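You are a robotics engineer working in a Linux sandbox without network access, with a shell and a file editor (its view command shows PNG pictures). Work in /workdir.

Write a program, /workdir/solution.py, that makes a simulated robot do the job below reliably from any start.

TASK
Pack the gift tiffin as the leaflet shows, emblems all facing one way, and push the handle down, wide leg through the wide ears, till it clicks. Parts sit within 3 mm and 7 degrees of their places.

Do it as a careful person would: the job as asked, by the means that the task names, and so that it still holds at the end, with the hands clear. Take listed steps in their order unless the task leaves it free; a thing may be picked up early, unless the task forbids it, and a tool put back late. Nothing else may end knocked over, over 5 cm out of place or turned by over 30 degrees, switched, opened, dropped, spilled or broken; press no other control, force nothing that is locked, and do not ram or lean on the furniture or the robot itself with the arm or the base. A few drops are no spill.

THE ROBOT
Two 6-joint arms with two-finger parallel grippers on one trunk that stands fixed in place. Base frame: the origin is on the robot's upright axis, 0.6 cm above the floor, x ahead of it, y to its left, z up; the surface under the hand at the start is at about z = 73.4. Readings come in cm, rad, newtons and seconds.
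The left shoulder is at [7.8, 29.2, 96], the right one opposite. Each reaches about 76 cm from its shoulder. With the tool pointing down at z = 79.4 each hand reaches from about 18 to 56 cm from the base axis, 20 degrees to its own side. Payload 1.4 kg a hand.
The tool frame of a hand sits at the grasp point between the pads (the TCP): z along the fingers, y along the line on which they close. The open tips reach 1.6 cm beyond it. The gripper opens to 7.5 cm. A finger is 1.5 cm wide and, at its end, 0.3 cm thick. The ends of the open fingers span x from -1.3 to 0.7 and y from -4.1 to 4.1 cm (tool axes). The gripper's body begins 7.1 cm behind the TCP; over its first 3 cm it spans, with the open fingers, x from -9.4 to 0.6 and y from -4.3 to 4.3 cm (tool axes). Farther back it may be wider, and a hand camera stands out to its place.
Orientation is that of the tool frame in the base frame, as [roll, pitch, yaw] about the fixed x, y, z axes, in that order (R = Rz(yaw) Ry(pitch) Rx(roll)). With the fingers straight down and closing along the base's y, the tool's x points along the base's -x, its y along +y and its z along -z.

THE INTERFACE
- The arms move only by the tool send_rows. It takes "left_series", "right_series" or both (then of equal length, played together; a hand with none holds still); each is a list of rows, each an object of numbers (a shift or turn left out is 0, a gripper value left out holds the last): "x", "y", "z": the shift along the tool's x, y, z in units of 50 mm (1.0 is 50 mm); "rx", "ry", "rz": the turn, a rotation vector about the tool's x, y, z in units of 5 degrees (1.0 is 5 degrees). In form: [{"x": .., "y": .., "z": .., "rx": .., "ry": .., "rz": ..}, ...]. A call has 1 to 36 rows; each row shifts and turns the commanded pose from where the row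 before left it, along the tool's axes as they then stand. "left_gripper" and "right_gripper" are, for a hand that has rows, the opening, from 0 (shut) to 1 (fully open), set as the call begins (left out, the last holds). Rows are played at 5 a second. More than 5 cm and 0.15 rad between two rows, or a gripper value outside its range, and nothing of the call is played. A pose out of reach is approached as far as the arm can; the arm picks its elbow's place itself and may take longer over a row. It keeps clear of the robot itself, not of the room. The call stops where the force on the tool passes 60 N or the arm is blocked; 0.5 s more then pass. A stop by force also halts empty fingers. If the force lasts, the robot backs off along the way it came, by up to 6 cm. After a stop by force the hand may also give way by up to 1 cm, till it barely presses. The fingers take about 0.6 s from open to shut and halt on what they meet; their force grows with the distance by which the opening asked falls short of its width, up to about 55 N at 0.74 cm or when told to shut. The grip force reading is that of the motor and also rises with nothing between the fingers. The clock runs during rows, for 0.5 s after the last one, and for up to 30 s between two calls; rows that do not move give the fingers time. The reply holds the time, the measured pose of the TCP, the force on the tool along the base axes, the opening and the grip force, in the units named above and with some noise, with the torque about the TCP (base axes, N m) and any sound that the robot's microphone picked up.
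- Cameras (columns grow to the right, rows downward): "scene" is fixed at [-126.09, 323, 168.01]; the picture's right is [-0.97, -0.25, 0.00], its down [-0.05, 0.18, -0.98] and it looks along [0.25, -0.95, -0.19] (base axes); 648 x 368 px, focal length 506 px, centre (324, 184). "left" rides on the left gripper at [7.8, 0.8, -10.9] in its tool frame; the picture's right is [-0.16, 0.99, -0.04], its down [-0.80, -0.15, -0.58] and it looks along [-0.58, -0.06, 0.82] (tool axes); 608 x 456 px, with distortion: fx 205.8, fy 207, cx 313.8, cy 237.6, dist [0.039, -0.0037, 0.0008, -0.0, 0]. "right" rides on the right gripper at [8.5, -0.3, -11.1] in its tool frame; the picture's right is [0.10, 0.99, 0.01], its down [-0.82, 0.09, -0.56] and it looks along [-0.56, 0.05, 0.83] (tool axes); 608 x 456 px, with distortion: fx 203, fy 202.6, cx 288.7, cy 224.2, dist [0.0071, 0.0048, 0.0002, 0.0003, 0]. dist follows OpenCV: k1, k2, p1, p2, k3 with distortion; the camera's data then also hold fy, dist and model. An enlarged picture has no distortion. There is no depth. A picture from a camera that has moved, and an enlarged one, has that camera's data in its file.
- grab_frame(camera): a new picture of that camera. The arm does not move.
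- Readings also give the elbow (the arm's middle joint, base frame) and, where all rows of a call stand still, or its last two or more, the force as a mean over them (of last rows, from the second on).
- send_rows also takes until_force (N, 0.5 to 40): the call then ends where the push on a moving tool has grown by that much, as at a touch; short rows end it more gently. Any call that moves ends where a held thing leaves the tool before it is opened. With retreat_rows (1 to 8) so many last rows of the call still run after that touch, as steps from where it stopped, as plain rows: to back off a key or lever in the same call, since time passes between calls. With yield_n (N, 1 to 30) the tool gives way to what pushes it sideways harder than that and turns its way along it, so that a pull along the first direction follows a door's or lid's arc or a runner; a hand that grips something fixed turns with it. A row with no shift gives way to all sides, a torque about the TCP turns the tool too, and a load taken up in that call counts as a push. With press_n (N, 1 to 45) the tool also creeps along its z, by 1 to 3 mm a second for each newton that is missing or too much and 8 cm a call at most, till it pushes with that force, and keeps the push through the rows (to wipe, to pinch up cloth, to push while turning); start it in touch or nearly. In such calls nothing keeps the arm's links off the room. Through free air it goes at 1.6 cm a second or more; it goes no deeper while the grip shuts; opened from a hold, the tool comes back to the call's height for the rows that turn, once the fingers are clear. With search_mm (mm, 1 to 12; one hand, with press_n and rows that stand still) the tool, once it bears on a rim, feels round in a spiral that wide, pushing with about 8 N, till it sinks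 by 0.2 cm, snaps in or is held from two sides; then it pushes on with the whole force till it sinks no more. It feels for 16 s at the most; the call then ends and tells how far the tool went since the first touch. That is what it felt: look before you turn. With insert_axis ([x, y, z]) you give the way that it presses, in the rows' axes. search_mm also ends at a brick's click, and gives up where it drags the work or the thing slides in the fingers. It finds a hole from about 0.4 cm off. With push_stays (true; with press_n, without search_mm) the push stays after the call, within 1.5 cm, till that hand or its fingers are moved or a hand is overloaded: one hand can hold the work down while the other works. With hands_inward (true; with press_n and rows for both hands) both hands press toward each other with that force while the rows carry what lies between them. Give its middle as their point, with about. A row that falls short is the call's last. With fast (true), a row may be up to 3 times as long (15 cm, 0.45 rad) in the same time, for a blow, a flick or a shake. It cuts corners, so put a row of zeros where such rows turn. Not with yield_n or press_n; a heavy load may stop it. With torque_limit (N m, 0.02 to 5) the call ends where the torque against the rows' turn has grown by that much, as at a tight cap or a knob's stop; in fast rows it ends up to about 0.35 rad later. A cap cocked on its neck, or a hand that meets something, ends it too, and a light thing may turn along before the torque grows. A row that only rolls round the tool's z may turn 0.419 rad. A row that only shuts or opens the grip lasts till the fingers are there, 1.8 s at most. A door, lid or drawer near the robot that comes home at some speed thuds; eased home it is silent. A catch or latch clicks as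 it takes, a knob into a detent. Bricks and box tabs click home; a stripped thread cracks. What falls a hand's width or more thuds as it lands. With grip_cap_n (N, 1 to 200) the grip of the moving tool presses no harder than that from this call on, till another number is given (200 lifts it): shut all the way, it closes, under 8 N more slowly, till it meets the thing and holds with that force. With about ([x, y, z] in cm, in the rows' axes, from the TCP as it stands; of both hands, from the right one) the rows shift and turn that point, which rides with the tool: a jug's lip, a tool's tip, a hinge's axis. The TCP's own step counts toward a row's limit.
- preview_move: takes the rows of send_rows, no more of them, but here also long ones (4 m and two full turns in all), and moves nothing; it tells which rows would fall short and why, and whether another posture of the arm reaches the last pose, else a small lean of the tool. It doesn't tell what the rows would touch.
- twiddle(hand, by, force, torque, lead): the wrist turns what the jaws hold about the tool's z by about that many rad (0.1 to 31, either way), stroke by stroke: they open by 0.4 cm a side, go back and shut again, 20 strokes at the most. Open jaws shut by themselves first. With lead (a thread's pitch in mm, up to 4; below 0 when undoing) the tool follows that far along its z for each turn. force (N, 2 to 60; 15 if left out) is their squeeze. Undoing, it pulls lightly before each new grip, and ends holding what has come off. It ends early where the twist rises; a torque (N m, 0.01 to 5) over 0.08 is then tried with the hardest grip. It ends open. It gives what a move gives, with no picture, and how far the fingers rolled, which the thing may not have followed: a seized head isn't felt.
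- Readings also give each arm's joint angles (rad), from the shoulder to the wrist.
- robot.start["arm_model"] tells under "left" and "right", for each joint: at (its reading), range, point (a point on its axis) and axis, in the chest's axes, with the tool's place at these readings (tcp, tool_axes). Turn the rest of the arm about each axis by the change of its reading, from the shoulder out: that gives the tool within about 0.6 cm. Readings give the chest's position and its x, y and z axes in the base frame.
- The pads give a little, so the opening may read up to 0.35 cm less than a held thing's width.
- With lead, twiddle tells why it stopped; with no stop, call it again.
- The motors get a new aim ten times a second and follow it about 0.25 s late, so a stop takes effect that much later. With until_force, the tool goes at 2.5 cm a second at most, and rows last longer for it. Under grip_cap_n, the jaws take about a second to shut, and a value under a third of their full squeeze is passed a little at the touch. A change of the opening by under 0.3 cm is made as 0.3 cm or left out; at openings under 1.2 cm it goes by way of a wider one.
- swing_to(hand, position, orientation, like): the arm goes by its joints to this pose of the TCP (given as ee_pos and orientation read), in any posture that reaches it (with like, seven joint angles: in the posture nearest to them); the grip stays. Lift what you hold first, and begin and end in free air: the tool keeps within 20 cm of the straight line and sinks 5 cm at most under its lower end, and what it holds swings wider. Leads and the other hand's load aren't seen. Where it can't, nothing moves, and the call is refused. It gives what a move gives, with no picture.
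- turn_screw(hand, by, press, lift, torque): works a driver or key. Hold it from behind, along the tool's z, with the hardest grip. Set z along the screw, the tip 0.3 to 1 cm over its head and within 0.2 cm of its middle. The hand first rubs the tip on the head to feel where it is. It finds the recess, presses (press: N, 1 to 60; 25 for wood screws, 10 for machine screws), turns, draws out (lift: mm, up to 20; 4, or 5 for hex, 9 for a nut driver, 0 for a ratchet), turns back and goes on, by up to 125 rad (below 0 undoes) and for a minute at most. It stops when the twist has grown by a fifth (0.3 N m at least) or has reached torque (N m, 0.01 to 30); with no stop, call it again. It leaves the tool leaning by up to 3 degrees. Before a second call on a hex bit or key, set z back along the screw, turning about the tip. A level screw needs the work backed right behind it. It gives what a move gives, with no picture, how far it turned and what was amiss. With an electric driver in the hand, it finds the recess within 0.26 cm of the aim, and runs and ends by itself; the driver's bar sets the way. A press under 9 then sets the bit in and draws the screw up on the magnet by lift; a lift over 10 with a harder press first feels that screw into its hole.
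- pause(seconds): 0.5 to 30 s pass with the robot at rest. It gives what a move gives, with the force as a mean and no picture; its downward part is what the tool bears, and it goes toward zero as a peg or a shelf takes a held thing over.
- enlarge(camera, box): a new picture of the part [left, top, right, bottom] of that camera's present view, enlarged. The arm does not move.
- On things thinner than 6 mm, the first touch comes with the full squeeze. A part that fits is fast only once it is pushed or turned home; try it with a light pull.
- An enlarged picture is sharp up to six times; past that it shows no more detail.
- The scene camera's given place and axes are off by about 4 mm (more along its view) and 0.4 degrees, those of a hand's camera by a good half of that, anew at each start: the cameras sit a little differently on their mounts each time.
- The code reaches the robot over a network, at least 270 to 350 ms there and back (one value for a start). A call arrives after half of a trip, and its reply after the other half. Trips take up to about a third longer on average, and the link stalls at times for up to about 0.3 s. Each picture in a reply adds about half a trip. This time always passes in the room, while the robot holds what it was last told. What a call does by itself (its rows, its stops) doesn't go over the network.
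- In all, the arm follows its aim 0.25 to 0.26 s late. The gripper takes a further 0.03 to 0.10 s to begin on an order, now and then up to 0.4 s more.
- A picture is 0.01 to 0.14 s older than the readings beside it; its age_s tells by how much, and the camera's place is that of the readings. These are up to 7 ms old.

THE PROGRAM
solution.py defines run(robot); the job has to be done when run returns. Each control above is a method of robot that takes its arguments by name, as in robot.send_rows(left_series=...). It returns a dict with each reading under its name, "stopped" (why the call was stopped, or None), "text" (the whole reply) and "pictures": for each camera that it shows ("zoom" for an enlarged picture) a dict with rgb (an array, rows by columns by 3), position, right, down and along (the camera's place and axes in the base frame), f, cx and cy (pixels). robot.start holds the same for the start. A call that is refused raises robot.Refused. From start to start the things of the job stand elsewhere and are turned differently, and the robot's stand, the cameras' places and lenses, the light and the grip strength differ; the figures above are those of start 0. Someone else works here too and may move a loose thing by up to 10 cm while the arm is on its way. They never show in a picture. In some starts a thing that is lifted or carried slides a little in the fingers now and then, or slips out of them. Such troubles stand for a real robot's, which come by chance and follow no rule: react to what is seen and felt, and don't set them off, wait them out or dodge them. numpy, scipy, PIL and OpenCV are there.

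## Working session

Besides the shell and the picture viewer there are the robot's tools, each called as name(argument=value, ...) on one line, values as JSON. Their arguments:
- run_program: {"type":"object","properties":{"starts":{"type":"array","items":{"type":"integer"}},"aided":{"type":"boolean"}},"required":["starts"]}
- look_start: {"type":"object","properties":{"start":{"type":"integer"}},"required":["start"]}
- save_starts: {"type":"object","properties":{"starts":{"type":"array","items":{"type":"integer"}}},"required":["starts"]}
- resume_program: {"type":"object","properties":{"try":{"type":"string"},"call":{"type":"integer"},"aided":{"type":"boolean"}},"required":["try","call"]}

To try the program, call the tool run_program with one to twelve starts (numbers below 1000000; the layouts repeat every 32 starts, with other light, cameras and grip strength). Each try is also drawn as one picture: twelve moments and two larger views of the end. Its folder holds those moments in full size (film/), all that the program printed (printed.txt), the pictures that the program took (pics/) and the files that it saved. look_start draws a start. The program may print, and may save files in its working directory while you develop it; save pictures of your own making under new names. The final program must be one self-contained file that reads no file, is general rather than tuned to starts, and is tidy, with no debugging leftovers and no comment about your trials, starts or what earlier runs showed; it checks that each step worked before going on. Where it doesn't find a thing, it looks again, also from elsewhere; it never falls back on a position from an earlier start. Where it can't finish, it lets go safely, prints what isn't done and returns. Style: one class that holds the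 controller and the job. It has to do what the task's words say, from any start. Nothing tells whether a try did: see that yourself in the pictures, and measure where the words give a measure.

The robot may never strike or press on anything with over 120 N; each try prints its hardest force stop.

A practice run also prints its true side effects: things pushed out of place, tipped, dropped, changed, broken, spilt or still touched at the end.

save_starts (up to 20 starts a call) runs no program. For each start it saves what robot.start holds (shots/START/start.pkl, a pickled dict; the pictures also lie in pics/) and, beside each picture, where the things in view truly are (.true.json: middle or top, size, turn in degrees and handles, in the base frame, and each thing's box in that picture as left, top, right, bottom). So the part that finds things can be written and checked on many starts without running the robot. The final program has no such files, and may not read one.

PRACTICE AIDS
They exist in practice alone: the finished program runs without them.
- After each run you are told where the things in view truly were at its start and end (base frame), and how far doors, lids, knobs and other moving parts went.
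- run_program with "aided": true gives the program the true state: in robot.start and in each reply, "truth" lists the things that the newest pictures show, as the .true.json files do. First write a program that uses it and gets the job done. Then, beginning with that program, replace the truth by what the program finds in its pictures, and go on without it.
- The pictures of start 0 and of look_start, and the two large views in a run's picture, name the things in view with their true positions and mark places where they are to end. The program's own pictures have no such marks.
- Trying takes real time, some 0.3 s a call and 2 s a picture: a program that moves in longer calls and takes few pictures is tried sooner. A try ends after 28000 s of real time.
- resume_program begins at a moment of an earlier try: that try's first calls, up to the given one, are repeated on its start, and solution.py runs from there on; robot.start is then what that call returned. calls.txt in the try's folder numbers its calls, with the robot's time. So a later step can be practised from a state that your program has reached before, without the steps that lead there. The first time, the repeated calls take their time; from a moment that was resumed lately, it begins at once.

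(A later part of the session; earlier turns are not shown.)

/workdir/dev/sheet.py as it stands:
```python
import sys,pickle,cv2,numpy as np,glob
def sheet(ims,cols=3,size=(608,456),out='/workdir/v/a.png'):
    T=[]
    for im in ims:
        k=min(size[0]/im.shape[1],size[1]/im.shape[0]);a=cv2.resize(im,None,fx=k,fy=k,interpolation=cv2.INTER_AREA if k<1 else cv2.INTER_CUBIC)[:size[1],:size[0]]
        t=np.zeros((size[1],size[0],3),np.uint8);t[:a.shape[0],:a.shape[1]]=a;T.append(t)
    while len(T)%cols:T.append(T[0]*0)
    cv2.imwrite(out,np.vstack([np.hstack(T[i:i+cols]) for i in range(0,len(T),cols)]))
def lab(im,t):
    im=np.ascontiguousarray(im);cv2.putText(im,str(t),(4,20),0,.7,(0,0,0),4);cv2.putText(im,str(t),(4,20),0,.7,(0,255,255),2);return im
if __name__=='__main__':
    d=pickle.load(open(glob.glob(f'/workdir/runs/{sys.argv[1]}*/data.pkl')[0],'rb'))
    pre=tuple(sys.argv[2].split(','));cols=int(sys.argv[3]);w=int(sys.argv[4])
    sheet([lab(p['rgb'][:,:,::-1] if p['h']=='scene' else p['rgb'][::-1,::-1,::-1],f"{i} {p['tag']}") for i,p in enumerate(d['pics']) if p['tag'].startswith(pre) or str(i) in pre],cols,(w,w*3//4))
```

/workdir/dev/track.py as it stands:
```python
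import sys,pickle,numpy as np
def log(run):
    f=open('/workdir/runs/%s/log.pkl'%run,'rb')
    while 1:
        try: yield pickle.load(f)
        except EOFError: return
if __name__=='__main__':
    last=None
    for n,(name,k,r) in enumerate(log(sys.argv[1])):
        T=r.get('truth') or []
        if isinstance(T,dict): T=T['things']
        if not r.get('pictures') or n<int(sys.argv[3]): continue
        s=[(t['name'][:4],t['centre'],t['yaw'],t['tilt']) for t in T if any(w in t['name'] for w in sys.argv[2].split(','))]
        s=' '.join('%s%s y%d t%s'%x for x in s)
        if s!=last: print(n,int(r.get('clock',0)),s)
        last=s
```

run_program(starts=[64,65,66,67,68,69,70,71], aided=true)

```text
start 64: the program ran to its end; ended at 748 s after 350 calls; force stops 0; side effects: none; picture: runs/041_start64/film.png
truly, at the start (base frame, cm): deep tiffin tin middle [44.9, 11.5, 77.2], turned -83.0 degrees; choco cookie tub middle [45.3, -6.3, 75.0], turned -150.0 degrees; choco cookie tub middle [48.6, -25.1, 75.0], turned -126.0 degrees; yellow tiffin tin middle [52.6, 61.6, 75.8], turned 147.0 degrees; cheese cookie tub middle [62.3, 20.3, 75.0], turned -90.0 degrees; red tiffin tin middle [37.1, 44.8, 75.8], turned 34.0 degrees; jam cookie tub middle [38.2, 28.2, 75.0], turned -88.0 degrees; tiffin lid middle [53.4, 41.3, 74.9], turned -103.0 degrees; tiffin handle middle [66.5, -5.1, 82.6], turned -94.0 degrees
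truly, at the end (base frame, cm): deep tiffin tin middle [41.5, 11.6, 77.2], turned -40.0 degrees; choco cookie tub middle [41.5, 11.8, 75.4], turned -132.0 degrees; choco cookie tub middle [41.6, 11.8, 78.5], turned -75.0 degrees; yellow tiffin tin middle [41.4, 11.6, 82.7], turned -40.0 degrees; cheese cookie tub middle [41.3, 11.6, 82.6], turned -100.0 degrees; red tiffin tin middle [41.4, 11.5, 86.9], turned -40.0 degrees; jam cookie tub middle [41.4, 11.5, 86.8], turned -118.0 degrees; tiffin lid middle [41.4, 11.5, 90.2], turned -141.0 degrees; tiffin handle middle [41.5, 11.6, 87.0], turned -40.0 degrees
offset -0.42
before (0.13 -0.15 10.0) t1 y0.0 [79.0, 95.4] [-3 2 0] False
after swerve [-0.12 0.09] (0.06 -0.08 9.8) t1 y0.0 [78.8, 95.2] [7 -3 4] True
end (0.00 0.00 9.8) t0 y0.0 [78.8, 95.1] [-7 4 -3] True
The tiffin is packed.

start 65: the program ran to its end; ended at 787 s after 385 calls; force stops 0; side effects: none; picture: runs/041_start65/film.png
truly, at the start (base frame, cm): deep tiffin tin middle [34.6, 22.2, 78.5], turned -25.0 degrees; choco cookie tub middle [34.0, -2.8, 76.4], turned 168.0 degrees; choco cookie tub middle [51.0, 12.0, 76.4], turned -50.0 degrees; yellow tiffin tin middle [31.9, 37.8, 77.2], turned -46.0 degrees; cheese cookie tub middle [40.1, -18.3, 76.4], turned 124.0 degrees; red tiffin tin middle [29.4, 52.6, 77.2], turned -118.0 degrees; jam cookie tub middle [60.7, -2.0, 76.4], turned -87.0 degrees; tiffin lid middle [44.4, 50.8, 76.3], turned 76.0 degrees; tiffin handle middle [50.4, -6.5, 83.9], turned -82.0 degrees; handle stand middle [50.7, -6.5, 76.8], turned -82.0 degrees
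truly, at the end (base frame, cm): deep tiffin tin middle [33.5, 10.3, 78.5], turned -62.0 degrees; choco cookie tub middle [33.5, 10.3, 76.8], turned 176.0 degrees; choco cookie tub middle [33.5, 10.2, 79.9], turned -58.0 degrees; yellow tiffin tin middle [33.6, 10.4, 84.0], turned -62.0 degrees; cheese cookie tub middle [33.5, 10.3, 83.9], turned 169.0 degrees; red tiffin tin middle [33.5, 10.4, 88.2], turned -63.0 degrees; tiffin lid middle [33.5, 10.4, 91.5], turned 5.0 degrees; tiffin handle middle [33.5, 10.3, 88.2], turned -62.0 degrees; leaflet middle [67.0, 52.8, 88.6], turned -83.0 degrees
offset 0.42
before (0.00 0.00 9.9) t0 y0.0 [80.3, 96.4] [4 -3 2] False
after swerve [-0.21 0.03] (0.00 0.00 9.7) t0 y0.0 [80.1, 96.3] [2 -0 5] True
end (0.00 0.00 9.7) t0 y0.0 [80.2, 96.3] [-2 1 -3] True
The tiffin is packed.

start 66: the program ran to its end; ended at 808 s after 373 calls; force stops 2, the hardest at 76 N; side effects: tiffin lid is still touched; picture: runs/041_start66/film.png
truly, at the start (base frame, cm): deep tiffin tin middle [29.3, 27.6, 77.3], turned -121.0 degrees; choco cookie tub middle [39.6, -18.9, 75.1], turned -100.0 degrees; choco cookie tub middle [56.3, 28.9, 75.1], turned -154.0 degrees; yellow tiffin tin middle [26.6, 45.5, 76.0], turned 82.0 degrees; cheese cookie tub middle [41.3, -4.5, 75.1], turned 63.0 degrees; red tiffin tin middle [27.9, 70.4, 76.0], turned -94.0 degrees; jam cookie tub middle [40.0, 14.0, 75.1], turned 64.0 degrees; tiffin lid middle [42.3, 45.1, 75.1], turned 115.0 degrees; tiffin handle middle [56.0, 12.4, 82.7], turned -84.0 degrees; handle stand middle [56.3, 12.4, 75.6], turned -84.0 degrees
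truly, at the end (base frame, cm): deep tiffin tin middle [34.3, 3.9, 77.3], turned -133.0 degrees; choco cookie tub middle [34.2, 3.9, 78.7], turned -64.0 degrees; choco cookie tub middle [34.2, 4.0, 75.6], turned 162.0 degrees; yellow tiffin tin middle [34.4, 4.0, 82.9], turned -132.0 degrees; cheese cookie tub middle [34.2, 4.1, 82.8], turned 1.0 degrees; red tiffin tin middle [38.1, 20.8, 76.0], turned -102.0 degrees; jam cookie tub middle [37.8, 19.6, 75.9], turned 163.0 degrees; tiffin lid middle [38.2, 20.8, 79.3], turned 70.0 degrees; tiffin handle middle [56.0, 12.4, 82.7], turned -84.0 degrees; handle stand middle [56.3, 12.4, 75.6], turned -84.0 degrees
Trouble: the red tin is not where it was
Trouble: the left hand stopped: stopped in row 7 (left hand): the force on the tool passed its limit at 76 N (the readings are from after the stop); the commanded pose is now the measured one
Trouble: the left hand stopped: stopped in row 7 (left hand): the force on the tool passed its limit at 65 N (the readings are from after the stop); the commanded pose is now the measured one
Trouble: the left hand bears on something
Trouble: the left hand bears on something
Trouble: the left hand bears on something
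Trouble: the left hand bears on something
Trouble: the left hand bears on something
Trouble: the left hand bears on something

start 67: the program ran to its end; ended at 827 s after 375 calls; force stops 0; side effects: none; picture: runs/041_start67/film.png
truly, at the start (base frame, cm): deep tiffin tin middle [52.0, 35.3, 77.2], turned 114.0 degrees; choco cookie tub middle [35.9, 29.3, 75.1], turned -75.0 degrees; choco cookie tub middle [48.1, -1.7, 75.1], turned -33.0 degrees; yellow tiffin tin middle [37.9, 54.4, 75.9], turned -8.0 degrees; cheese cookie tub middle [40.1, -8.1, 75.1], turned 117.0 degrees; red tiffin tin middle [53.9, 54.2, 75.9], turned -158.0 degrees; jam cookie tub middle [55.2, 11.6, 75.1], turned 115.0 degrees; tiffin lid middle [36.6, 69.6, 75.1], turned -139.0 degrees; tiffin handle middle [60.2, -4.1, 82.5], turned -50.0 degrees; handle stand middle [60.5, -3.9, 75.6], turned -50.0 degrees
truly, at the end (base frame, cm): deep tiffin tin middle [39.0, 7.6, 77.2], turned -10.0 degrees; choco cookie tub middle [39.1, 7.6, 78.5], turned -115.0 degrees; choco cookie tub middle [39.0, 7.5, 75.6], turned 19.0 degrees; yellow tiffin tin middle [38.9, 7.7, 82.6], turned -10.0 degrees; cheese cookie tub middle [38.9, 7.8, 82.5], turned 137.0 degrees; red tiffin tin middle [38.9, 7.8, 86.7], turned -9.0 degrees; jam cookie tub middle [38.9, 7.7, 86.6], turned 96.0 degrees; tiffin lid middle [38.9, 7.8, 89.9], turned 141.0 degrees; tiffin handle middle [39.0, 7.6, 86.7], turned -10.0 degrees
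offset 0.42
before (-0.15 0.28 9.7) t0 y0.0 [79.0, 94.8] [-5 4 -0] False
after swerve [-0.35 0.21] (-0.03 0.20 9.5) t0 y0.0 [78.8, 94.7] [-4 3 8] False
end (0.00 0.00 9.5) t0 y0.0 [78.8, 94.7] [-2 2 -3] True
The tiffin is packed.

start 68: the program ran to its end; ended at 718 s after 350 calls; force stops 0; side effects: none; picture: runs/041_start68/film.png
truly, at the start (base frame, cm): deep tiffin tin middle [52.7, 40.7, 78.5], turned -92.0 degrees; choco cookie tub middle [50.2, 18.2, 76.4], turned 82.0 degrees; choco cookie tub middle [36.0, 24.0, 76.4], turned -30.0 degrees; yellow tiffin tin middle [30.1, 54.9, 77.2], turned 118.0 degrees; cheese cookie tub middle [48.6, 26.4, 76.4], turned 36.0 degrees; red tiffin tin middle [47.4, 66.3, 77.2], turned 130.0 degrees; jam cookie tub middle [54.3, 2.4, 76.4], turned 179.0 degrees; tiffin lid middle [22.0, 77.1, 76.4], turned -103.0 degrees; tiffin handle middle [69.9, 16.8, 83.8], turned -69.0 degrees
truly, at the end (base frame, cm): deep tiffin tin middle [36.0, 38.0, 78.5], turned -27.0 degrees; choco cookie tub middle [36.1, 38.0, 76.9], turned 109.0 degrees; choco cookie tub middle [36.1, 38.0, 79.8], turned 6.0 degrees; yellow tiffin tin middle [36.0, 37.9, 83.9], turned -27.0 degrees; red tiffin tin middle [35.9, 37.8, 88.0], turned -27.0 degrees; jam cookie tub middle [35.9, 37.8, 87.9], turned -135.0 degrees; tiffin lid middle [35.7, 37.7, 91.4], turned -170.0 degrees; tiffin handle middle [36.0, 38.0, 88.0], turned -27.0 degrees
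Trouble: the deep tin is not where it was
Trouble: the handle stands otherwise than planned for
offset -0.42
before (0.00 0.00 9.5) t1 y0.0 [80.1, 96.0] [6 3 1] False
after swerve [-0.19 -0.07] (0.09 -0.18 9.5) t1 y0.0 [80.1, 96.0] [-4 0 -0] True
end (0.00 0.00 9.5) t0 y0.0 [80.1, 95.9] [-5 -3 -3] True
The tiffin is packed.

start 69: the program ran to its end; ended at 822 s after 386 calls; force stops 0; side effects: none; picture: runs/041_start69/film.png
truly, at the start (base frame, cm): deep tiffin tin middle [40.5, 17.2, 78.0], turned 45.0 degrees; choco cookie tub middle [48.5, -5.8, 75.8], turned -88.0 degrees; yellow tiffin tin middle [30.1, 38.5, 76.7], turned 31.0 degrees; cheese cookie tub middle [55.0, -31.2, 75.8], turned -61.0 degrees; red tiffin tin middle [42.8, 54.9, 76.7], turned 100.0 degrees; jam cookie tub middle [35.2, 2.1, 75.8], turned 17.0 degrees; tiffin lid middle [26.5, 57.8, 75.8], turned -71.0 degrees; tiffin handle middle [64.2, -4.7, 83.4], turned -117.0 degrees
truly, at the end (base frame, cm): deep tiffin tin middle [33.6, 15.4, 78.0], turned -62.0 degrees; choco cookie tub middle [33.7, 15.5, 79.4], turned -61.0 degrees; yellow tiffin tin middle [33.7, 15.4, 83.6], turned -62.0 degrees; cheese cookie tub middle [33.7, 15.5, 83.5], turned -6.0 degrees; red tiffin tin middle [33.8, 15.5, 87.8], turned -62.0 degrees; jam cookie tub middle [33.9, 15.5, 87.7], turned 32.0 degrees; tiffin lid middle [33.7, 15.5, 91.1], turned -165.0 degrees; tiffin handle middle [33.6, 15.4, 87.9], turned -62.0 degrees
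Trouble: the second choco tub is not where it was
offset 0.42
before (0.05 0.09 10.0) t1 y-1.0 [79.8, 96.2] [5 -2 4] False
after swerve [-0.45 0.07] (0.00 0.00 9.9) t0 y0.0 [79.7, 96.0] [3 -2 13] True
end (0.00 0.00 9.9) t0 y0.0 [79.7, 96.0] [6 -2 2] True
The tiffin is packed.

start 70: the program ran to its end; ended at 973 s after 464 calls; force stops 0; side effects: none; picture: runs/041_start70/film.png
truly, at the start (base frame, cm): deep tiffin tin middle [53.8, 19.7, 77.5], turned -120.0 degrees; choco cookie tub middle [48.7, 2.2, 75.2], turned 20.0 degrees; choco cookie tub middle [39.7, -25.9, 75.2], turned -2.0 degrees; yellow tiffin tin middle [59.0, 36.6, 76.1], turned 0.0 degrees; cheese cookie tub middle [35.2, 4.7, 75.2], turned 11.0 degrees; red tiffin tin middle [47.1, 53.7, 76.1], turned 96.0 degrees; jam cookie tub middle [64.5, -15.7, 75.2], turned 168.0 degrees; tiffin lid middle [40.9, 25.9, 75.1], turned 166.0 degrees; tiffin handle middle [46.8, -14.1, 83.2], turned -127.0 degrees; handle stand middle [47.0, -14.3, 75.7], turned -127.0 degrees
truly, at the end (base frame, cm): deep tiffin tin middle [36.9, -6.4, 77.5], turned -81.0 degrees; choco cookie tub middle [37.1, -6.3, 75.7], turned 10.0 degrees; choco cookie tub middle [36.9, -6.4, 78.9], turned -22.0 degrees; yellow tiffin tin middle [36.8, -6.4, 83.3], turned -80.0 degrees; cheese cookie tub middle [36.8, -6.5, 83.2], turned 31.0 degrees; red tiffin tin middle [36.7, -6.5, 87.8], turned -80.0 degrees; tiffin lid middle [36.7, -6.5, 91.2], turned 117.0 degrees; tiffin handle middle [36.9, -6.4, 87.8], turned -80.0 degrees
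Trouble: the first choco tub is not where it was
offset -0.42
before (-0.02 -0.10 10.4) t0 y1.0 [79.4, 96.5] [-5 -3 0] False
after swerve [-0.20 -0.08] (0.00 0.00 10.3) t0 y1.0 [79.2, 96.4] [-4 -5 5] True
end (0.00 0.00 10.3) t0 y1.0 [79.2, 96.4] [0 0 -2] True
The tiffin is packed.

start 71: the program ran to its end; ended at 917 s after 451 calls; force stops 0; side effects: none; picture: runs/041_start71/film.png
truly, at the start (base frame, cm): deep tiffin tin middle [28.2, 13.9, 78.1], turned -134.0 degrees; choco cookie tub middle [51.6, 8.7, 75.8], turned 18.0 degrees; choco cookie tub middle [70.4, 10.3, 75.8], turned 48.0 degrees; yellow tiffin tin middle [46.6, 22.9, 76.7], turned 27.0 degrees; cheese cookie tub middle [29.6, -24.0, 75.8], turned 66.0 degrees; red tiffin tin middle [31.9, 52.6, 76.7], turned -53.0 degrees; jam cookie tub middle [40.5, 3.6, 75.8], turned -99.0 degrees; tiffin lid middle [22.0, 35.4, 75.7], turned 55.0 degrees; tiffin handle middle [42.8, -18.0, 83.7], turned -105.0 degrees; handle stand middle [43.1, -18.1, 76.3], turned -105.0 degrees
truly, at the end (base frame, cm): deep tiffin tin middle [26.4, 0.1, 78.1], turned -66.0 degrees; choco cookie tub middle [26.4, 0.1, 76.3], turned -17.0 degrees; yellow tiffin tin middle [26.5, 0.1, 83.9], turned -67.0 degrees; red tiffin tin middle [26.4, 0.0, 88.3], turned -66.0 degrees; jam cookie tub middle [26.5, 0.0, 88.2], turned -116.0 degrees; tiffin lid middle [26.4, 0.0, 91.8], turned -71.0 degrees; tiffin handle middle [26.4, 0.1, 88.4], turned -66.0 degrees; handle stand middle [43.1, -18.0, 76.3], turned -105.0 degrees
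Trouble: the second choco tub stands otherwise than planned for
offset 0.42
before (0.08 0.18 10.3) t0 y0.0 [79.8, 97.0] [0 0 2] False
after swerve [-0.08 -0.25] (0.08 0.18 10.3) t0 y0.0 [79.8, 97.0] [-0 -1 11] False
end (0.08 0.18 10.3) t0 y0.0 [79.8, 97.0] [-1 -2 -2] False
Trouble: the handle did not click
before (0.01 -0.22 10.5) t2 y0.0 [79.9, 97.2] [4 6 6] False
after swerve [-0.17 -0.18] (0.10 -0.26 10.3) t2 y0.0 [79.8, 97.1] [4 4 8] True
end (0.00 0.00 10.3) t0 y0.0 [79.8, 97.0] [-4 -5 -4] True
The tiffin is packed.
```

```bash
cd /workdir; n=$(grep -n "PICK red" runs/041_start66/trace.txt | head -1 | cut -d: -f1); tail -n +$n runs/041_start66/trace.txt | grep -v "   \. \|settled" | head -50 | cut -c1-190
```

```text
 224  497  PICK red tin left cost 2.0 tilt 20 to [33.72 4.15 84.73] y-132.3 l0.0
 227  515   went l [23.5 73.1 83.7] q [1.17 0.72 -0.14 0.70 -0.10 0.21] miss [-0.2 0.0 0.1 0.3 -0.1 0.2]
 228  515   see l red tin sup 0.89 sh 0.96 lead 25 #3 [27.32 70.87 73.69] y-94.3 l0.2 mf 145/62 s0.989 t73.60 ERR[-0.58 0.46 0.07] dyaw -0.3
 230  519   see l red tin sup 0.90 sh 0.92 lead 20 #3 [27.28 70.86 73.68] y-94.3 l0.3 mf 147/63 s0.989 t73.61 ERR[-0.62 0.45 0.06] dyaw -0.3
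 238  534   load red tin sup 0.95 sh 0.75 lead 18 [27.50 70.87 79.80] y-95.6 l1.8 moved [-0.06 -0.12 -0.35 2.32 -0.47 0.63] w0.36 ERR[-0.47 0.38 0.28] dyaw 0.4 tilt 3
 238  534  STACK
 239  543   went l [31.8 8.2 93.1] q [-0.70 0.26 0.15 1.06 0.27 -0.98] miss [0.3 0.3 -0.4 0.4 -0.5 1.0]
 240  543   load red tin sup 0.95 sh 0.78 lead 0 [33.17 3.70 89.58] y-135.5 l4.5 moved [0.28 -0.05 -0.05 1.51 3.56 2.06] w0.36 ERR[-0.57 0.19 -0.06] dyaw -0.5 tilt 4
 240  543   see l yellow tin sup 0.87 sh 0.57 lead 0 #15 [33.68 4.18 80.51] y-132.6 l0.2 mf 148/64 s0.988 t73.61 ERR[-0.71 0.18 -0.02] dyaw -0.6
 242  546   load red tin sup 0.97 sh 0.78 lead 0 [33.42 4.17 87.18] y-132.2 l0.5 moved [0.00 0.00 0.00 -0.00 -0.00 0.00] w0.36 ERR[-0.56 0.16 -0.05] dyaw -0.2
 242  546   see l yellow tin sup 0.96 sh 0.52 lead 0 #15 [33.68 4.18 80.52] y-132.5 l0.2 mf 148/65 s0.988 t73.61 ERR[-0.71 0.18 -0.01] dyaw -0.5
 246  555   LET_GO
 250  561   see l red tin sup 0.88 sh 0.98 lead 0 #16 [33.71 4.30 84.74] y-131.8 l0.5 mf 148/66 s0.988 t73.61 ERR[-0.57 0.31 0.01] dyaw 0.2
 250  561  SEATED red tin [0.06 0.06 0.01] yaw 0.8 lean 0.5 TRUE[-0.1 0.0] dz-0.0 y0 t0
 250  561  PICK jam tub left cost 2.9 tilt 28 to [33.67 4.27 85.48] y-132.1 l0.0
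 252  573   went l [39.4 14.9 83.0] q [-0.30 0.52 0.21 0.85 -0.53 1.53] miss [-0.1 -0.3 0.1 -0.4 0.1 -0.3]
 253  573   see l jam tub sup 0.99 sh 1.00 #1 [39.21 14.13 73.66] y0.9 l0.1 mf 149/67 s0.988 t73.62 ERR[-0.79 0.13 0.09]
 255  576   see l jam tub sup 0.98 sh 1.00 #1 [39.21 14.14 73.64] y0.9 l0.0 mf 149/68 s0.988 t73.62 ERR[-0.79 0.15 0.07]
 262  590   load jam tub sup 0.99 sh 0.70 [39.05 14.14 79.66] y0.8 l0.3 moved [-0.00 -0.00 0.00 -0.00 0.00 0.00] w5.24 ERR[-0.64 0.14 -0.01]
 262  590  STACK
 263  597   went l [33.1 4.7 96.6] q [-0.72 0.15 0.18 0.80 0.00 -0.05] miss [0.4 0.1 0.1 -0.5 -0.7 0.5]
 264  597   load jam tub sup 1.00 sh 0.76 [33.55 4.04 92.81] y67.5 l3.8 moved [-0.02 0.01 0.68 -0.04 -4.69 0.02] w5.22 ERR[-0.63 0.20 0.04] tilt 4
 264  597   see l red tin sup 0.92 sh 0.82 lead 0 #17 [33.64 4.14 84.69] y-131.7 l0.1 mf 150/69 s0.988 t73.62 ERR[-0.66 0.14 -0.04] dyaw 0.3
 267  603   load jam tub sup 0.99 sh 0.81 [33.70 4.08 91.07] y68.3 l0.2 moved [0.12 0.01 0.32 -0.11 0.01 0.05] w5.21 ERR[-0.61 0.28 0.00] tilt 1
 267  603   see l red tin sup 0.95 sh 0.80 lead 0 #17 [33.66 4.22 84.66] y-131.6 l0.1 mf 152/70 s0.988 t73.62 ERR[-0.64 0.22 -0.07] dyaw 0.4
 271  610   load jam tub sup 0.95 sh 0.80 lead 0 [33.66 4.22 86.53] y68.5 l0.5 moved [0.00 -0.00 0.00 0.00 0.00 0.00] w5.21 ERR[-0.64 0.31 -0.04] tilt 1
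 271  610   see l red tin sup 0.93 sh 0.89 lead 0 #17 [33.68 4.23 84.65] y-131.6 l0.2 mf 155/71 s0.988 t73.62 ERR[-0.62 0.23 -0.08] dyaw 0.4
 280  625   see l red tin sup 0.96 sh 0.87 lead 0 #17 [33.67 4.19 84.71] y-131.6 l0.2 mf 156/72 s0.988 t73.62 ERR[-0.63 0.19 -0.02] dyaw 0.4
 285  633   see l red tin sup 0.97 sh 0.87 lead 0 #17 [33.65 4.19 84.71] y-131.6 l0.2 mf 157/73 s0.988 t73.62 ERR[-0.65 0.19 -0.02] dyaw 0.4
 285  633   LET_GO
 288  640  INSPECT
 289  647   went l [30.3 1.1 94.8] q [-0.98 0.50 -0.22 1.36 0.05 1.36] miss [0.1 0.1 -0.3 0.4 -0.1 -1.1]
 290  647   see l red tin sup 0.75 sh 1.00 lead 0 #18 [33.68 4.24 84.74] y-132.2 l0.0 mf 157/74 s0.988 t73.62 ERR[-0.62 0.25 0.01] dyaw -0.2
 290  647  SEATED jam tub [0.02 0.08 0.00] yaw 132.2 lean 0.0 TRUE[0.0 0.0] dz0.1 y264 t0
 290  647  PICK lid left cost 1.8 tilt 20 to [33.65 4.21 88.94] y-132.6 l0.0
 292  661   went l [41.2 45.2 83.0] q [0.39 0.47 0.29 0.51 0.02 -0.12] miss [0.2 -0.1 -0.3 -0.0 -0.4 0.0]
 293  661   see l lid sup 0.99 sh 1.00 #5 [41.58 45.41 73.53] y1.2 l0.3 mf 160/75 s0.988 t73.62 ERR[-0.71 0.31 -0.03]
 295  664   see l lid sup 0.99 sh 1.00 #5 [41.68 45.31 73.54] y1.2 l0.2 mf 163/76 s0.989 t73.62 ERR[-0.62 0.21 -0.02]
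 302  677   load lid sup 0.98 sh 0.74 [41.88 45.37 79.52] y1.2 l0.3 moved [-0.07 0.02 -0.03 -0.08 0.08 0.03] w1.94 ERR[-0.52 0.27 0.06]
 302  677  STACK
 303  684   went l [33.2 4.7 96.8] q [-0.71 0.27 0.00 1.00 -0.05 0.04] miss [0.2 -0.1 -0.3 -0.2 -0.5 -1.0]
 304  684   load lid sup 0.90 sh 0.74 [33.37 4.31 93.75] y-71.6 l0.7 moved [-0.00 -0.00 -0.00 -0.00 0.00 -0.00] w1.94 ERR[-0.61 0.11 0.09] tilt 1
 304  684   see l red tin sup 0.88 sh 0.70 lead 0 #18 [33.57 4.10 84.70] y-132.1 l0.1 mf 167/77 s0.989 t73.62 ERR[-0.72 0.10 -0.03] dyaw -0.1
 306  687   load lid sup 0.91 sh 0.74 [33.43 4.03 91.53] y-72.1 l0.1 moved [0.00 -0.00 0.00 -0.00 -0.00 -0.00] w1.94 ERR[-0.67 0.13 0.07] tilt 1
 306  687   see l red tin sup 0.90 sh 0.61 lead 0 #18 [33.57 4.11 84.68] y-132.1 l0.1 mf 169/78 s0.989 t73.62 ERR[-0.72 0.11 -0.05] dyaw -0.1
 308  692   LET_GO
 312  698   see l lid sup 0.95 sh 1.00 #19 [33.49 4.10 89.15] y-72.4 l2.6 mf 169/79 s0.989 t73.62 ERR[-0.66 0.24 0.09] tilt 2
 312  698  UNSEATED lid [-0.05 0.02 0.26] yaw 59.7 lean 2.6 TRUE[-0.1 -0.1] dz-0.0 y173 t2
 312  698  PICK lid left cost 1.4 tilt 20 to [33.54 4.08 88.89] y-132.4 l0.0
 313  701   went l [33.2 4.6 98.6] q [-0.69 0.28 -0.08 1.07 -0.09 0.05] miss [-0.3 0.4 0.1 0.6 0.9 -0.2]
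```

```bash
cd /workdir; n=$(grep -n "PICK lid" runs/041_start68/trace.txt | tail -1 | cut -d: -f1); tail -n +$n runs/041_start68/trace.txt | grep -v "settled" | sed -n '14,62p' | cut -c1-170; cd dev; python3 track.py 041_start68 lid,red,deep 262 | cut -c1-200
```

```text
 255  542   load lid sup 0.92 sh 0.74 [35.86 38.48 94.41] y-64.2 l0.1 moved [0.06 0.00 -0.14 -0.23 0.08 0.09] w1.93 ERR[-0.44 0.17 -0.30] tilt 1
 255  542   see l red tin sup 0.81 sh 0.64 lead 0 #18 [35.64 38.31 85.40] y-25.0 l0.0 mf 131/71 s0.954 t74.72 ERR[-0.56 0.12 -0.31] dyaw -0.0
 256  546      . [0.07 0.03 -0.29 -0.10 -0.35 -0.24] z95.2 F [-0 0 2] w1.93
 257  546   load lid sup 1.00 sh 0.74 [35.60 38.24 92.25] y-65.3 l0.4 moved [0.00 0.00 0.00 0.00 -0.00 0.00] w1.93 ERR[-0.49 0.14 -0.36]
 257  546   see l red tin sup 0.80 sh 0.58 lead 0 #18 [35.62 38.28 85.39] y-25.0 l0.0 mf 132/72 s0.954 t74.72 ERR[-0.58 0.08 -0.32] dyaw -0.0
 258  549      . [0.17 0.01 0.10 -0.07 -0.46 -0.24] z93.5 F [1 1 1] w1.93
 259  551      . [0.17 0.02 0.15 -0.04 -0.57 -0.19] z93.5 F [-4 -1 -1] w1.93
 260  552      . [-0.16 -0.08 0.03 -0.09 -0.35 -0.24] z93.5 F [-3 -1 -2] w1.93
 261  554      . [-0.17 0.02 0.02 -0.12 -0.24 -0.02] z93.5 F [4 2 0] w1.93
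 262  556      . [-0.17 0.03 0.02 -0.12 -0.24 -0.02] z93.5 F [4 2 -0] w1.93
 263  558      . [-0.03 -0.02 -0.02 -0.13 -0.19 -0.19] z93.5 F [4 1 0] w1.93
 264  559      . [0.38 0.06 -0.14 0.09 -0.66 -0.09] z93.0 F [3 1 7] w1.93
 264  559   LET_GO
 266  562      . [0.02 0.07 0.08 -0.13 -0.17 0.04] z94.5 F [0 0 -4] w3.15
 267  564      . [-0.05 0.07 -0.03 -0.18 0.03 0.04] z98.6 F [-0 -1 -2] w3.15
 268  564   see l lid sup 0.66 sh 1.00 #19 [35.50 38.25 89.44] y-65.6 l1.3 mf 132/73 s0.954 t74.72 ERR[-0.38 0.22 -0.47] tilt 6
 268  564  SEATED lid [-0.17 -0.01 -0.02] yaw -40.6 lean 1.3 TRUE[-0.3 -0.2] dz-0.4 y-143 t6
 268  564  PRESS
 269  568   went l [35.8 38.3 97.6] q [0.29 0.15 0.08 1.14 -0.02 -0.11] miss [0.0 0.1 -0.1 0.2 0.5 1.3]
 270  568   see l lid sup 0.71 sh 1.00 #19 [35.54 38.31 89.41] y-65.6 l1.2 mf 133/74 s0.954 t74.72 ERR[-0.34 0.29 -0.50] tilt 6
 271  571      . [0.18 0.11 -0.12 0.44 -0.14 1.05] z96.5 F [-2 -1 1] w5.04
 272  573      . [0.08 0.01 0.07 0.57 -0.45 0.93] z96.5 F [-6 -2 -2] w5.04
 274  577      . [-0.03 -0.08 -0.09 0.37 0.02 0.82] z94.7 F [-0 0 2] w0.00
 275  578      . [0.01 -0.02 -0.00 0.41 -0.08 0.82] z94.7 F [1 -0 2] w0.00
 276  580      . [-0.00 -0.03 -0.04 0.37 0.02 0.82] z94.3 F [-0 0 2] w0.00
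 277  581      . [0.04 -0.02 -0.17 0.37 0.02 0.93] z94.0 F [2 1 9] w0.00
 279  585   push [0.03 -0.00 -0.09 0.37 0.03 0.93] [-4 -1 10]
 280  586   push [0.07 0.01 -0.04 0.39 -0.02 0.93] [1 0 18]
 281  588   push [0.06 0.07 0.00 0.24 -0.26 1.01] [-2 1 22]
 282  589   push [0.25 0.08 0.16 0.46 -0.48 0.91] [1 1 26]
 283  591   push [0.25 0.08 0.36 0.56 -0.73 0.79] [1 -1 27]
 284  592   push [0.30 0.06 0.51 0.50 -0.88 0.78] [-0 0 28]
 285  594   push [0.31 0.05 0.55 0.42 -0.98 0.87] [-3 -0 33]
 286  595   push [0.35 0.00 0.60 0.61 -1.14 0.72] [0 -0 38]
 287  597   push [-0.21 -0.03 -0.50 -0.02 0.61 0.36] [-2 -1 15]
 289  601      . [-0.20 -0.01 0.22 0.41 -0.09 0.93] z97.5 F [-1 -1 -3] w0.00
 289  601  PICK handle left cost 4.1 tilt 58 to [35.67 38.26 80.04] y-25.6 l0.0
 291  611   went l [64.5 15.6 93.5] q [-0.46 0.87 -0.43 0.26 0.65 0.98] miss [-0.0 -0.2 0.0 0.3 -0.5 0.4]
 292  611   see l handle sup 0.94 sh 0.92 lead 100 #7 [69.06 17.11 75.26] y-68.4 l2.5 mf 140/75 s0.954 t74.69 ERR[-0.51 0.41 -0.68] dyaw 0.6 tilt 2
 292  611   RAISE in pick the handle stands otherwise than planned for 
 292  611  RECOVER
 293  614      . [-0.04 -0.17 0.15 0.24 -0.58 0.44] z93.5 F [-8 5 0] w4.51
 293  614  PICK handle left cost 4.3 tilt 68 to [35.67 38.26 80.04] y-25.6 l0.0
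 294  616   went l [64.2 15.4 92.4] q [-0.48 0.86 -0.22 -0.11 0.75 1.09] miss [-0.0 -0.1 0.6 0.0 -1.1 0.6]
 295  616   see l handle sup 0.94 sh 0.92 lead 98 #7 [69.10 17.11 75.33] y-68.4 l2.5 mf 140/76 s0.954 t74.69 ERR[-0.47 0.42 -0.61] dyaw 0.6 tilt 2
 296  620      . [0.07 -0.08 -0.71 -0.03 1.13 -0.64] z91.4 F [-10 4 2] w4.51
 297  620   see l handle sup 0.95 sh 0.89 lead 93 #7 [69.09 17.43 75.24] y-68.1 l2.6 mf 157/77 s0.954 t74.69 ERR[-0.46 0.71 -0.70] dyaw 0.9 tilt 2
 298  622      . [0.03 0.01 -0.01 -0.34 0.74 -0.49] z91.0 F [-6 3 2] w4.51
 299  624      . [-0.12 -0.03 -0.31 0.04 1.49 -0.56] z90.5 F [-10 4 1] w4.51
268 0 deep[36.4, 38.3, 78.5] y-25 t0 red [36.2, 38.2, 88.0] y-25 t0 tiff[35.9, 38.0, 91.4] y-168 t6
292 0 deep[36.4, 38.3, 78.5] y-25 t0 red [36.2, 38.2, 88.0] y-25 t0 tiff[36.0, 38.0, 91.4] y-168 t6
333 0 deep[36.0, 38.1, 78.5] y-27 t0 red [35.9, 37.8, 88.0] y-27 t0 tiff[35.7, 37.7, 91.4] y-170 t6
346 0 deep[36.0, 38.0, 78.6] y-27 t1 red [35.9, 37.7, 88.0] y-27 t1 tiff[35.7, 37.5, 91.4] y-170 t6
349 0 deep[36.0, 38.0, 78.5] y-27 t0 red [35.9, 37.8, 88.0] y-27 t0 tiff[35.7, 37.7, 91.4] y-170 t4
```

```bash
cd /workdir; n=$(grep -n "UNSEATED lid" runs/041_start66/trace.txt | head -1 | cut -d: -f1); tail -n +$((n-10)) runs/041_start66/trace.txt | grep -v "settled" | head -64 | cut -c1-190;  cd dev; python3 track.py 041_start66 lid,red,yellow 306 | cut -c1-200 | head
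```

```text
 306  687   load lid sup 0.91 sh 0.74 [33.43 4.03 91.53] y-72.1 l0.1 moved [0.00 -0.00 0.00 -0.00 -0.00 -0.00] w1.94 ERR[-0.67 0.13 0.07] tilt 1
 306  687   see l red tin sup 0.90 sh 0.61 lead 0 #18 [33.57 4.11 84.68] y-132.1 l0.1 mf 169/78 s0.989 t73.62 ERR[-0.72 0.11 -0.05] dyaw -0.1
 307  690      . [0.06 -0.02 0.07 -0.02 -0.16 -0.12] z93.1 F [-3 3 -1] w1.94
 308  692      . [-0.01 0.05 -0.07 0.10 0.12 -0.10] z92.5 F [1 0 2] w1.94
 308  692   LET_GO
 310  696      . [-0.28 0.18 0.30 0.48 0.46 0.09] z94.0 F [-0 1 -3] w3.14
 311  698      . [-0.33 0.27 0.22 0.51 0.49 0.15] z98.2 F [-0 0 -3] w3.14
 312  698   see l lid sup 0.95 sh 1.00 #19 [33.49 4.10 89.15] y-72.4 l2.6 mf 169/79 s0.989 t73.62 ERR[-0.66 0.24 0.09] tilt 2
 312  698  UNSEATED lid [-0.05 0.02 0.26] yaw 59.7 lean 2.6 TRUE[-0.1 -0.1] dz-0.0 y173 t2
 312  698  PICK lid left cost 1.4 tilt 20 to [33.54 4.08 88.89] y-132.4 l0.0
 313  701   went l [33.2 4.6 98.6] q [-0.69 0.28 -0.08 1.07 -0.09 0.05] miss [-0.3 0.4 0.1 0.6 0.9 -0.2]
 314  701   see l lid sup 0.95 sh 1.00 #19 [33.58 4.18 89.15] y-72.3 l2.6 mf 170/80 s0.989 t73.62 ERR[-0.57 0.32 0.09] tilt 2
 315  704      . [0.18 -0.20 -0.06 -0.23 -0.48 0.08] z95.8 F [-2 1 1] w4.24
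 316  704   see l lid sup 0.95 sh 1.00 #19 [33.53 4.17 89.12] y-72.3 l2.6 mf 171/81 s0.989 t73.62 ERR[-0.61 0.31 0.06] tilt 2
 317  707      . [-0.01 -0.06 -0.11 -0.33 -0.37 0.02] z95.0 F [-0 -1 2] w4.24
 318  708      . [0.00 0.01 0.04 -0.33 -0.37 0.02] z93.6 F [-1 -1 2] w4.24
 319  710      . [-0.00 0.09 0.02 -0.33 -0.37 0.14] z92.6 F [0 0 2] w4.24
 321  714      . [0.01 0.04 0.47 -0.69 -0.74 0.31] z94.6 F [0 -0 -5] w1.94
 322  716      . [-0.02 0.08 0.10 -0.61 -0.66 0.31] z98.6 F [-0 0 -4] w1.94
 323  716   load lid sup 0.95 sh 0.75 [33.49 4.18 95.10] y-72.4 l2.7 moved [-0.03 -0.08 -0.04 0.01 -0.08 -0.01] w1.94 ERR[-0.65 0.32 0.24] tilt 2
 323  716  STACK
 324  719   went l [33.2 4.4 96.8] q [-0.72 0.29 -0.02 1.01 -0.04 0.04] miss [0.4 -0.1 -0.1 -0.4 -1.3 0.9]
 325  719   load lid sup 0.92 sh 0.74 [33.06 4.14 93.49] y-73.2 l1.3 moved [0.00 -0.00 0.00 0.00 0.00 0.00] w1.94 ERR[-0.71 0.22 0.23] tilt 2
 325  719   NOT l red tin sup 0.46 sh 0.58 lead 0
 325  719   RAISE in look the red tin is not where it was 
 325  719  RECOVER
 327  724      . [0.42 -0.05 -0.08 -0.43 -1.27 0.88] z96.8 F [4 -3 1] w1.94
 327  724  SEARCH
 328  724  SET_ASIDE
 328  724   PUT_DOWN
 329  729    went l [30.6 18.3 83.0] q [-0.40 0.12 0.78 0.40 -0.13 0.31] miss [0.1 -0.1 -0.1 -0.5 -1.1 0.1]
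 330  729    load lid sup 0.95 sh 0.75 [30.85 18.13 79.73] y-70.0 l1.3 moved [0.00 -0.00 0.00 0.00 0.00 0.00] w1.94 ERR[-0.62 0.31 0.17] tilt 2
 331  732    !! stopped in row 7 (left hand): the force on the tool passed its limit at 76 N (the readings are from after the stop); the commanded pose is now the measured one
 331  732    RAISE in send the left hand stopped: stopped in row 7 (left hand): the force on the tool passed its limit at 76 N (the readings are from after the stop); the commanded pose is n
 331  732  RECOVER
 333  736      . [0.75 -0.29 0.09 -0.62 -1.63 -0.05] z83.0 F [4 -2 -4] w1.98
 333  736  SEARCH
 334  736  SET_ASIDE
 334  736   PUT_DOWN
 335  740    went l [36.5 22.1 83.0] q [-0.24 0.26 0.60 0.42 -0.02 -0.03] miss [0.7 -0.1 0.1 -0.1 -1.6 0.8]
 336  740    load lid sup 0.98 sh 0.74 [36.37 21.98 79.70] y-40.7 l1.2 moved [-0.19 -0.04 -0.16 0.81 -0.93 -0.28] w1.98 ERR[-0.51 0.31 0.05] tilt 1
 337  744    !! stopped in row 7 (left hand): the force on the tool passed its limit at 65 N (the readings are from after the stop); the commanded pose is now the measured one
 337  744    RAISE in send the left hand stopped: stopped in row 7 (left hand): the force on the tool passed its limit at 65 N (the readings are from after the stop); the commanded pose is n
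 337  744  RECOVER
 339  748      . [0.67 -0.12 0.18 -0.66 -1.75 0.35] z83.0 F [-0 -1 -6] w1.98
 339  748  SEARCH
 340  748  SET_ASIDE
 340  748   PUT_DOWN
 341  751    went l [38.5 20.1 82.8] q [-0.29 0.36 0.47 0.47 0.01 -0.08] miss [0.6 0.0 -0.1 0.1 -1.3 0.5]
 342  751    load lid sup 0.98 sh 0.74 [38.39 19.98 79.70] y-40.5 l0.6 moved [-0.04 0.00 0.00 -0.01 -1.85 -0.03] w1.98 ERR[-0.62 0.19 0.04] tilt 1
 343  755       . [1.20 -0.39 -1.78 -0.84 -3.28 0.25] z78.3 F [-13 1 55] w1.98
 343  755    RAISE in settle the left hand bears on something 
 343  755  RECOVER
 345  759      . [0.18 -0.07 0.20 -0.19 -1.37 0.29] z82.8 F [5 -0 -5] w1.98
 345  759  SEARCH
 346  759  SET_ASIDE
 346  759   PUT_DOWN
 347  762    went l [40.5 23.1 82.8] q [-0.19 0.42 0.38 0.53 -0.02 0.02] miss [0.0 -0.2 0.0 -0.6 -1.0 -0.4]
 348  762    load lid sup 0.97 sh 0.73 [40.97 23.17 79.61] y-39.6 l0.4 moved [-0.03 -0.02 -0.01 0.57 -0.81 -0.18] w1.98 ERR[-0.52 0.18 0.05]
 349  765       . [1.16 -0.28 -1.73 -0.83 -3.34 -0.09] z78.3 F [-12 2 51] w1.96
 349  765    RAISE in settle the left hand bears on something 
 349  765  RECOVER
 351  770      . [0.24 -0.11 0.29 -0.57 -1.82 -0.23] z82.8 F [1 -1 -6] w1.96
 351  770  SEARCH
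306 0 yell[34.4, 4.0, 82.9] y-132 t0 red [34.3, 4.0, 87.1] y-132 t0 tiff[34.1, 3.9, 93.0] y41 t1
312 0 yell[34.4, 4.0, 82.9] y-132 t0 red [34.3, 4.0, 87.1] y-132 t0 tiff[34.2, 3.9, 90.6] y41 t2
323 0 yell[34.4, 4.0, 82.9] y-132 t0 red [34.1, 3.9, 92.9] y-131 t2 tiff[34.2, 3.9, 96.4] y41 t2
325 0 yell[34.4, 4.0, 82.9] y-132 t0 red [33.8, 3.9, 91.3] y-132 t1 tiff[33.8, 3.9, 94.8] y40 t2
330 0 yell[34.4, 4.0, 82.9] y-132 t0 red [31.5, 17.9, 77.6] y-129 t1 tiff[31.5, 17.8, 81.1] y43 t2
334 0 yell[34.4, 4.0, 82.9] y-132 t0 red [30.8, 18.0, 77.8] y-129 t1 tiff[30.9, 18.1, 81.1] y43 t1
336 0 yell[34.4, 4.0, 82.9] y-132 t0 red [36.9, 21.7, 77.9] y-101 t1 tiff[36.9, 21.7, 81.2] y71 t1
340 0 yell[34.4, 4.0, 82.9] y-132 t0 red [37.0, 21.7, 77.8] y-100 t1 tiff[36.9, 21.8, 81.1] y72 t1
342 0 yell[34.4, 4.0, 82.9] y-132 t0 red [39.0, 19.8, 77.9] y-101 t1 tiff[39.0, 19.8, 81.2] y71 t1
346 0 yell[34.4, 4.0, 82.9] y-132 t0 red [39.4, 19.8, 77.6] y-101 t2 tiff[39.4, 19.9, 80.9] y71 t2
```

```bash
cd /workdir; cat dev/fits.py; python3 dev/fits.py 041_start68 "[257,268,270,349]" 4 450; cp v/a.png v/b.png;  python3 dev/fits.py 041_start66 "[312,314,316,323,324,325,326,327]" 4 450
```

```text
"""fits.py RUN from to [cols width]: sheet of fit overlays;  raw pictures with RAW=1"""
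import sys,glob,cv2,os,pickle
from sheet import sheet,lab
def log(run):
    f=open(glob.glob(f'/workdir/runs/{run}/log.pkl')[0],'rb')
    while True:
        try: yield pickle.load(f)
        except EOFError: return
if __name__=='__main__':
    run=sys.argv[1];sel=eval(sys.argv[2]);cols=int(sys.argv[3]) if len(sys.argv)>3 else 4;w=int(sys.argv[4]) if len(sys.argv)>4 else 400
    if os.environ.get('RAW'): ims=[lab(p['rgb'][::-1,::-1,::-1],i) for i,(n,k,r) in enumerate(log(run)) if i in sel for p in r.get('pictures',{}).values()]
    else: ims=[lab(cv2.imread(f),f[-12:-8]) for f in sorted(glob.glob(f'/workdir/runs/{run}/fit_*.jpg')) if int(f[-12:-8]) in sel]
    sheet(ims,cols,(w,w*3//4));print(len(ims))
4
6
```

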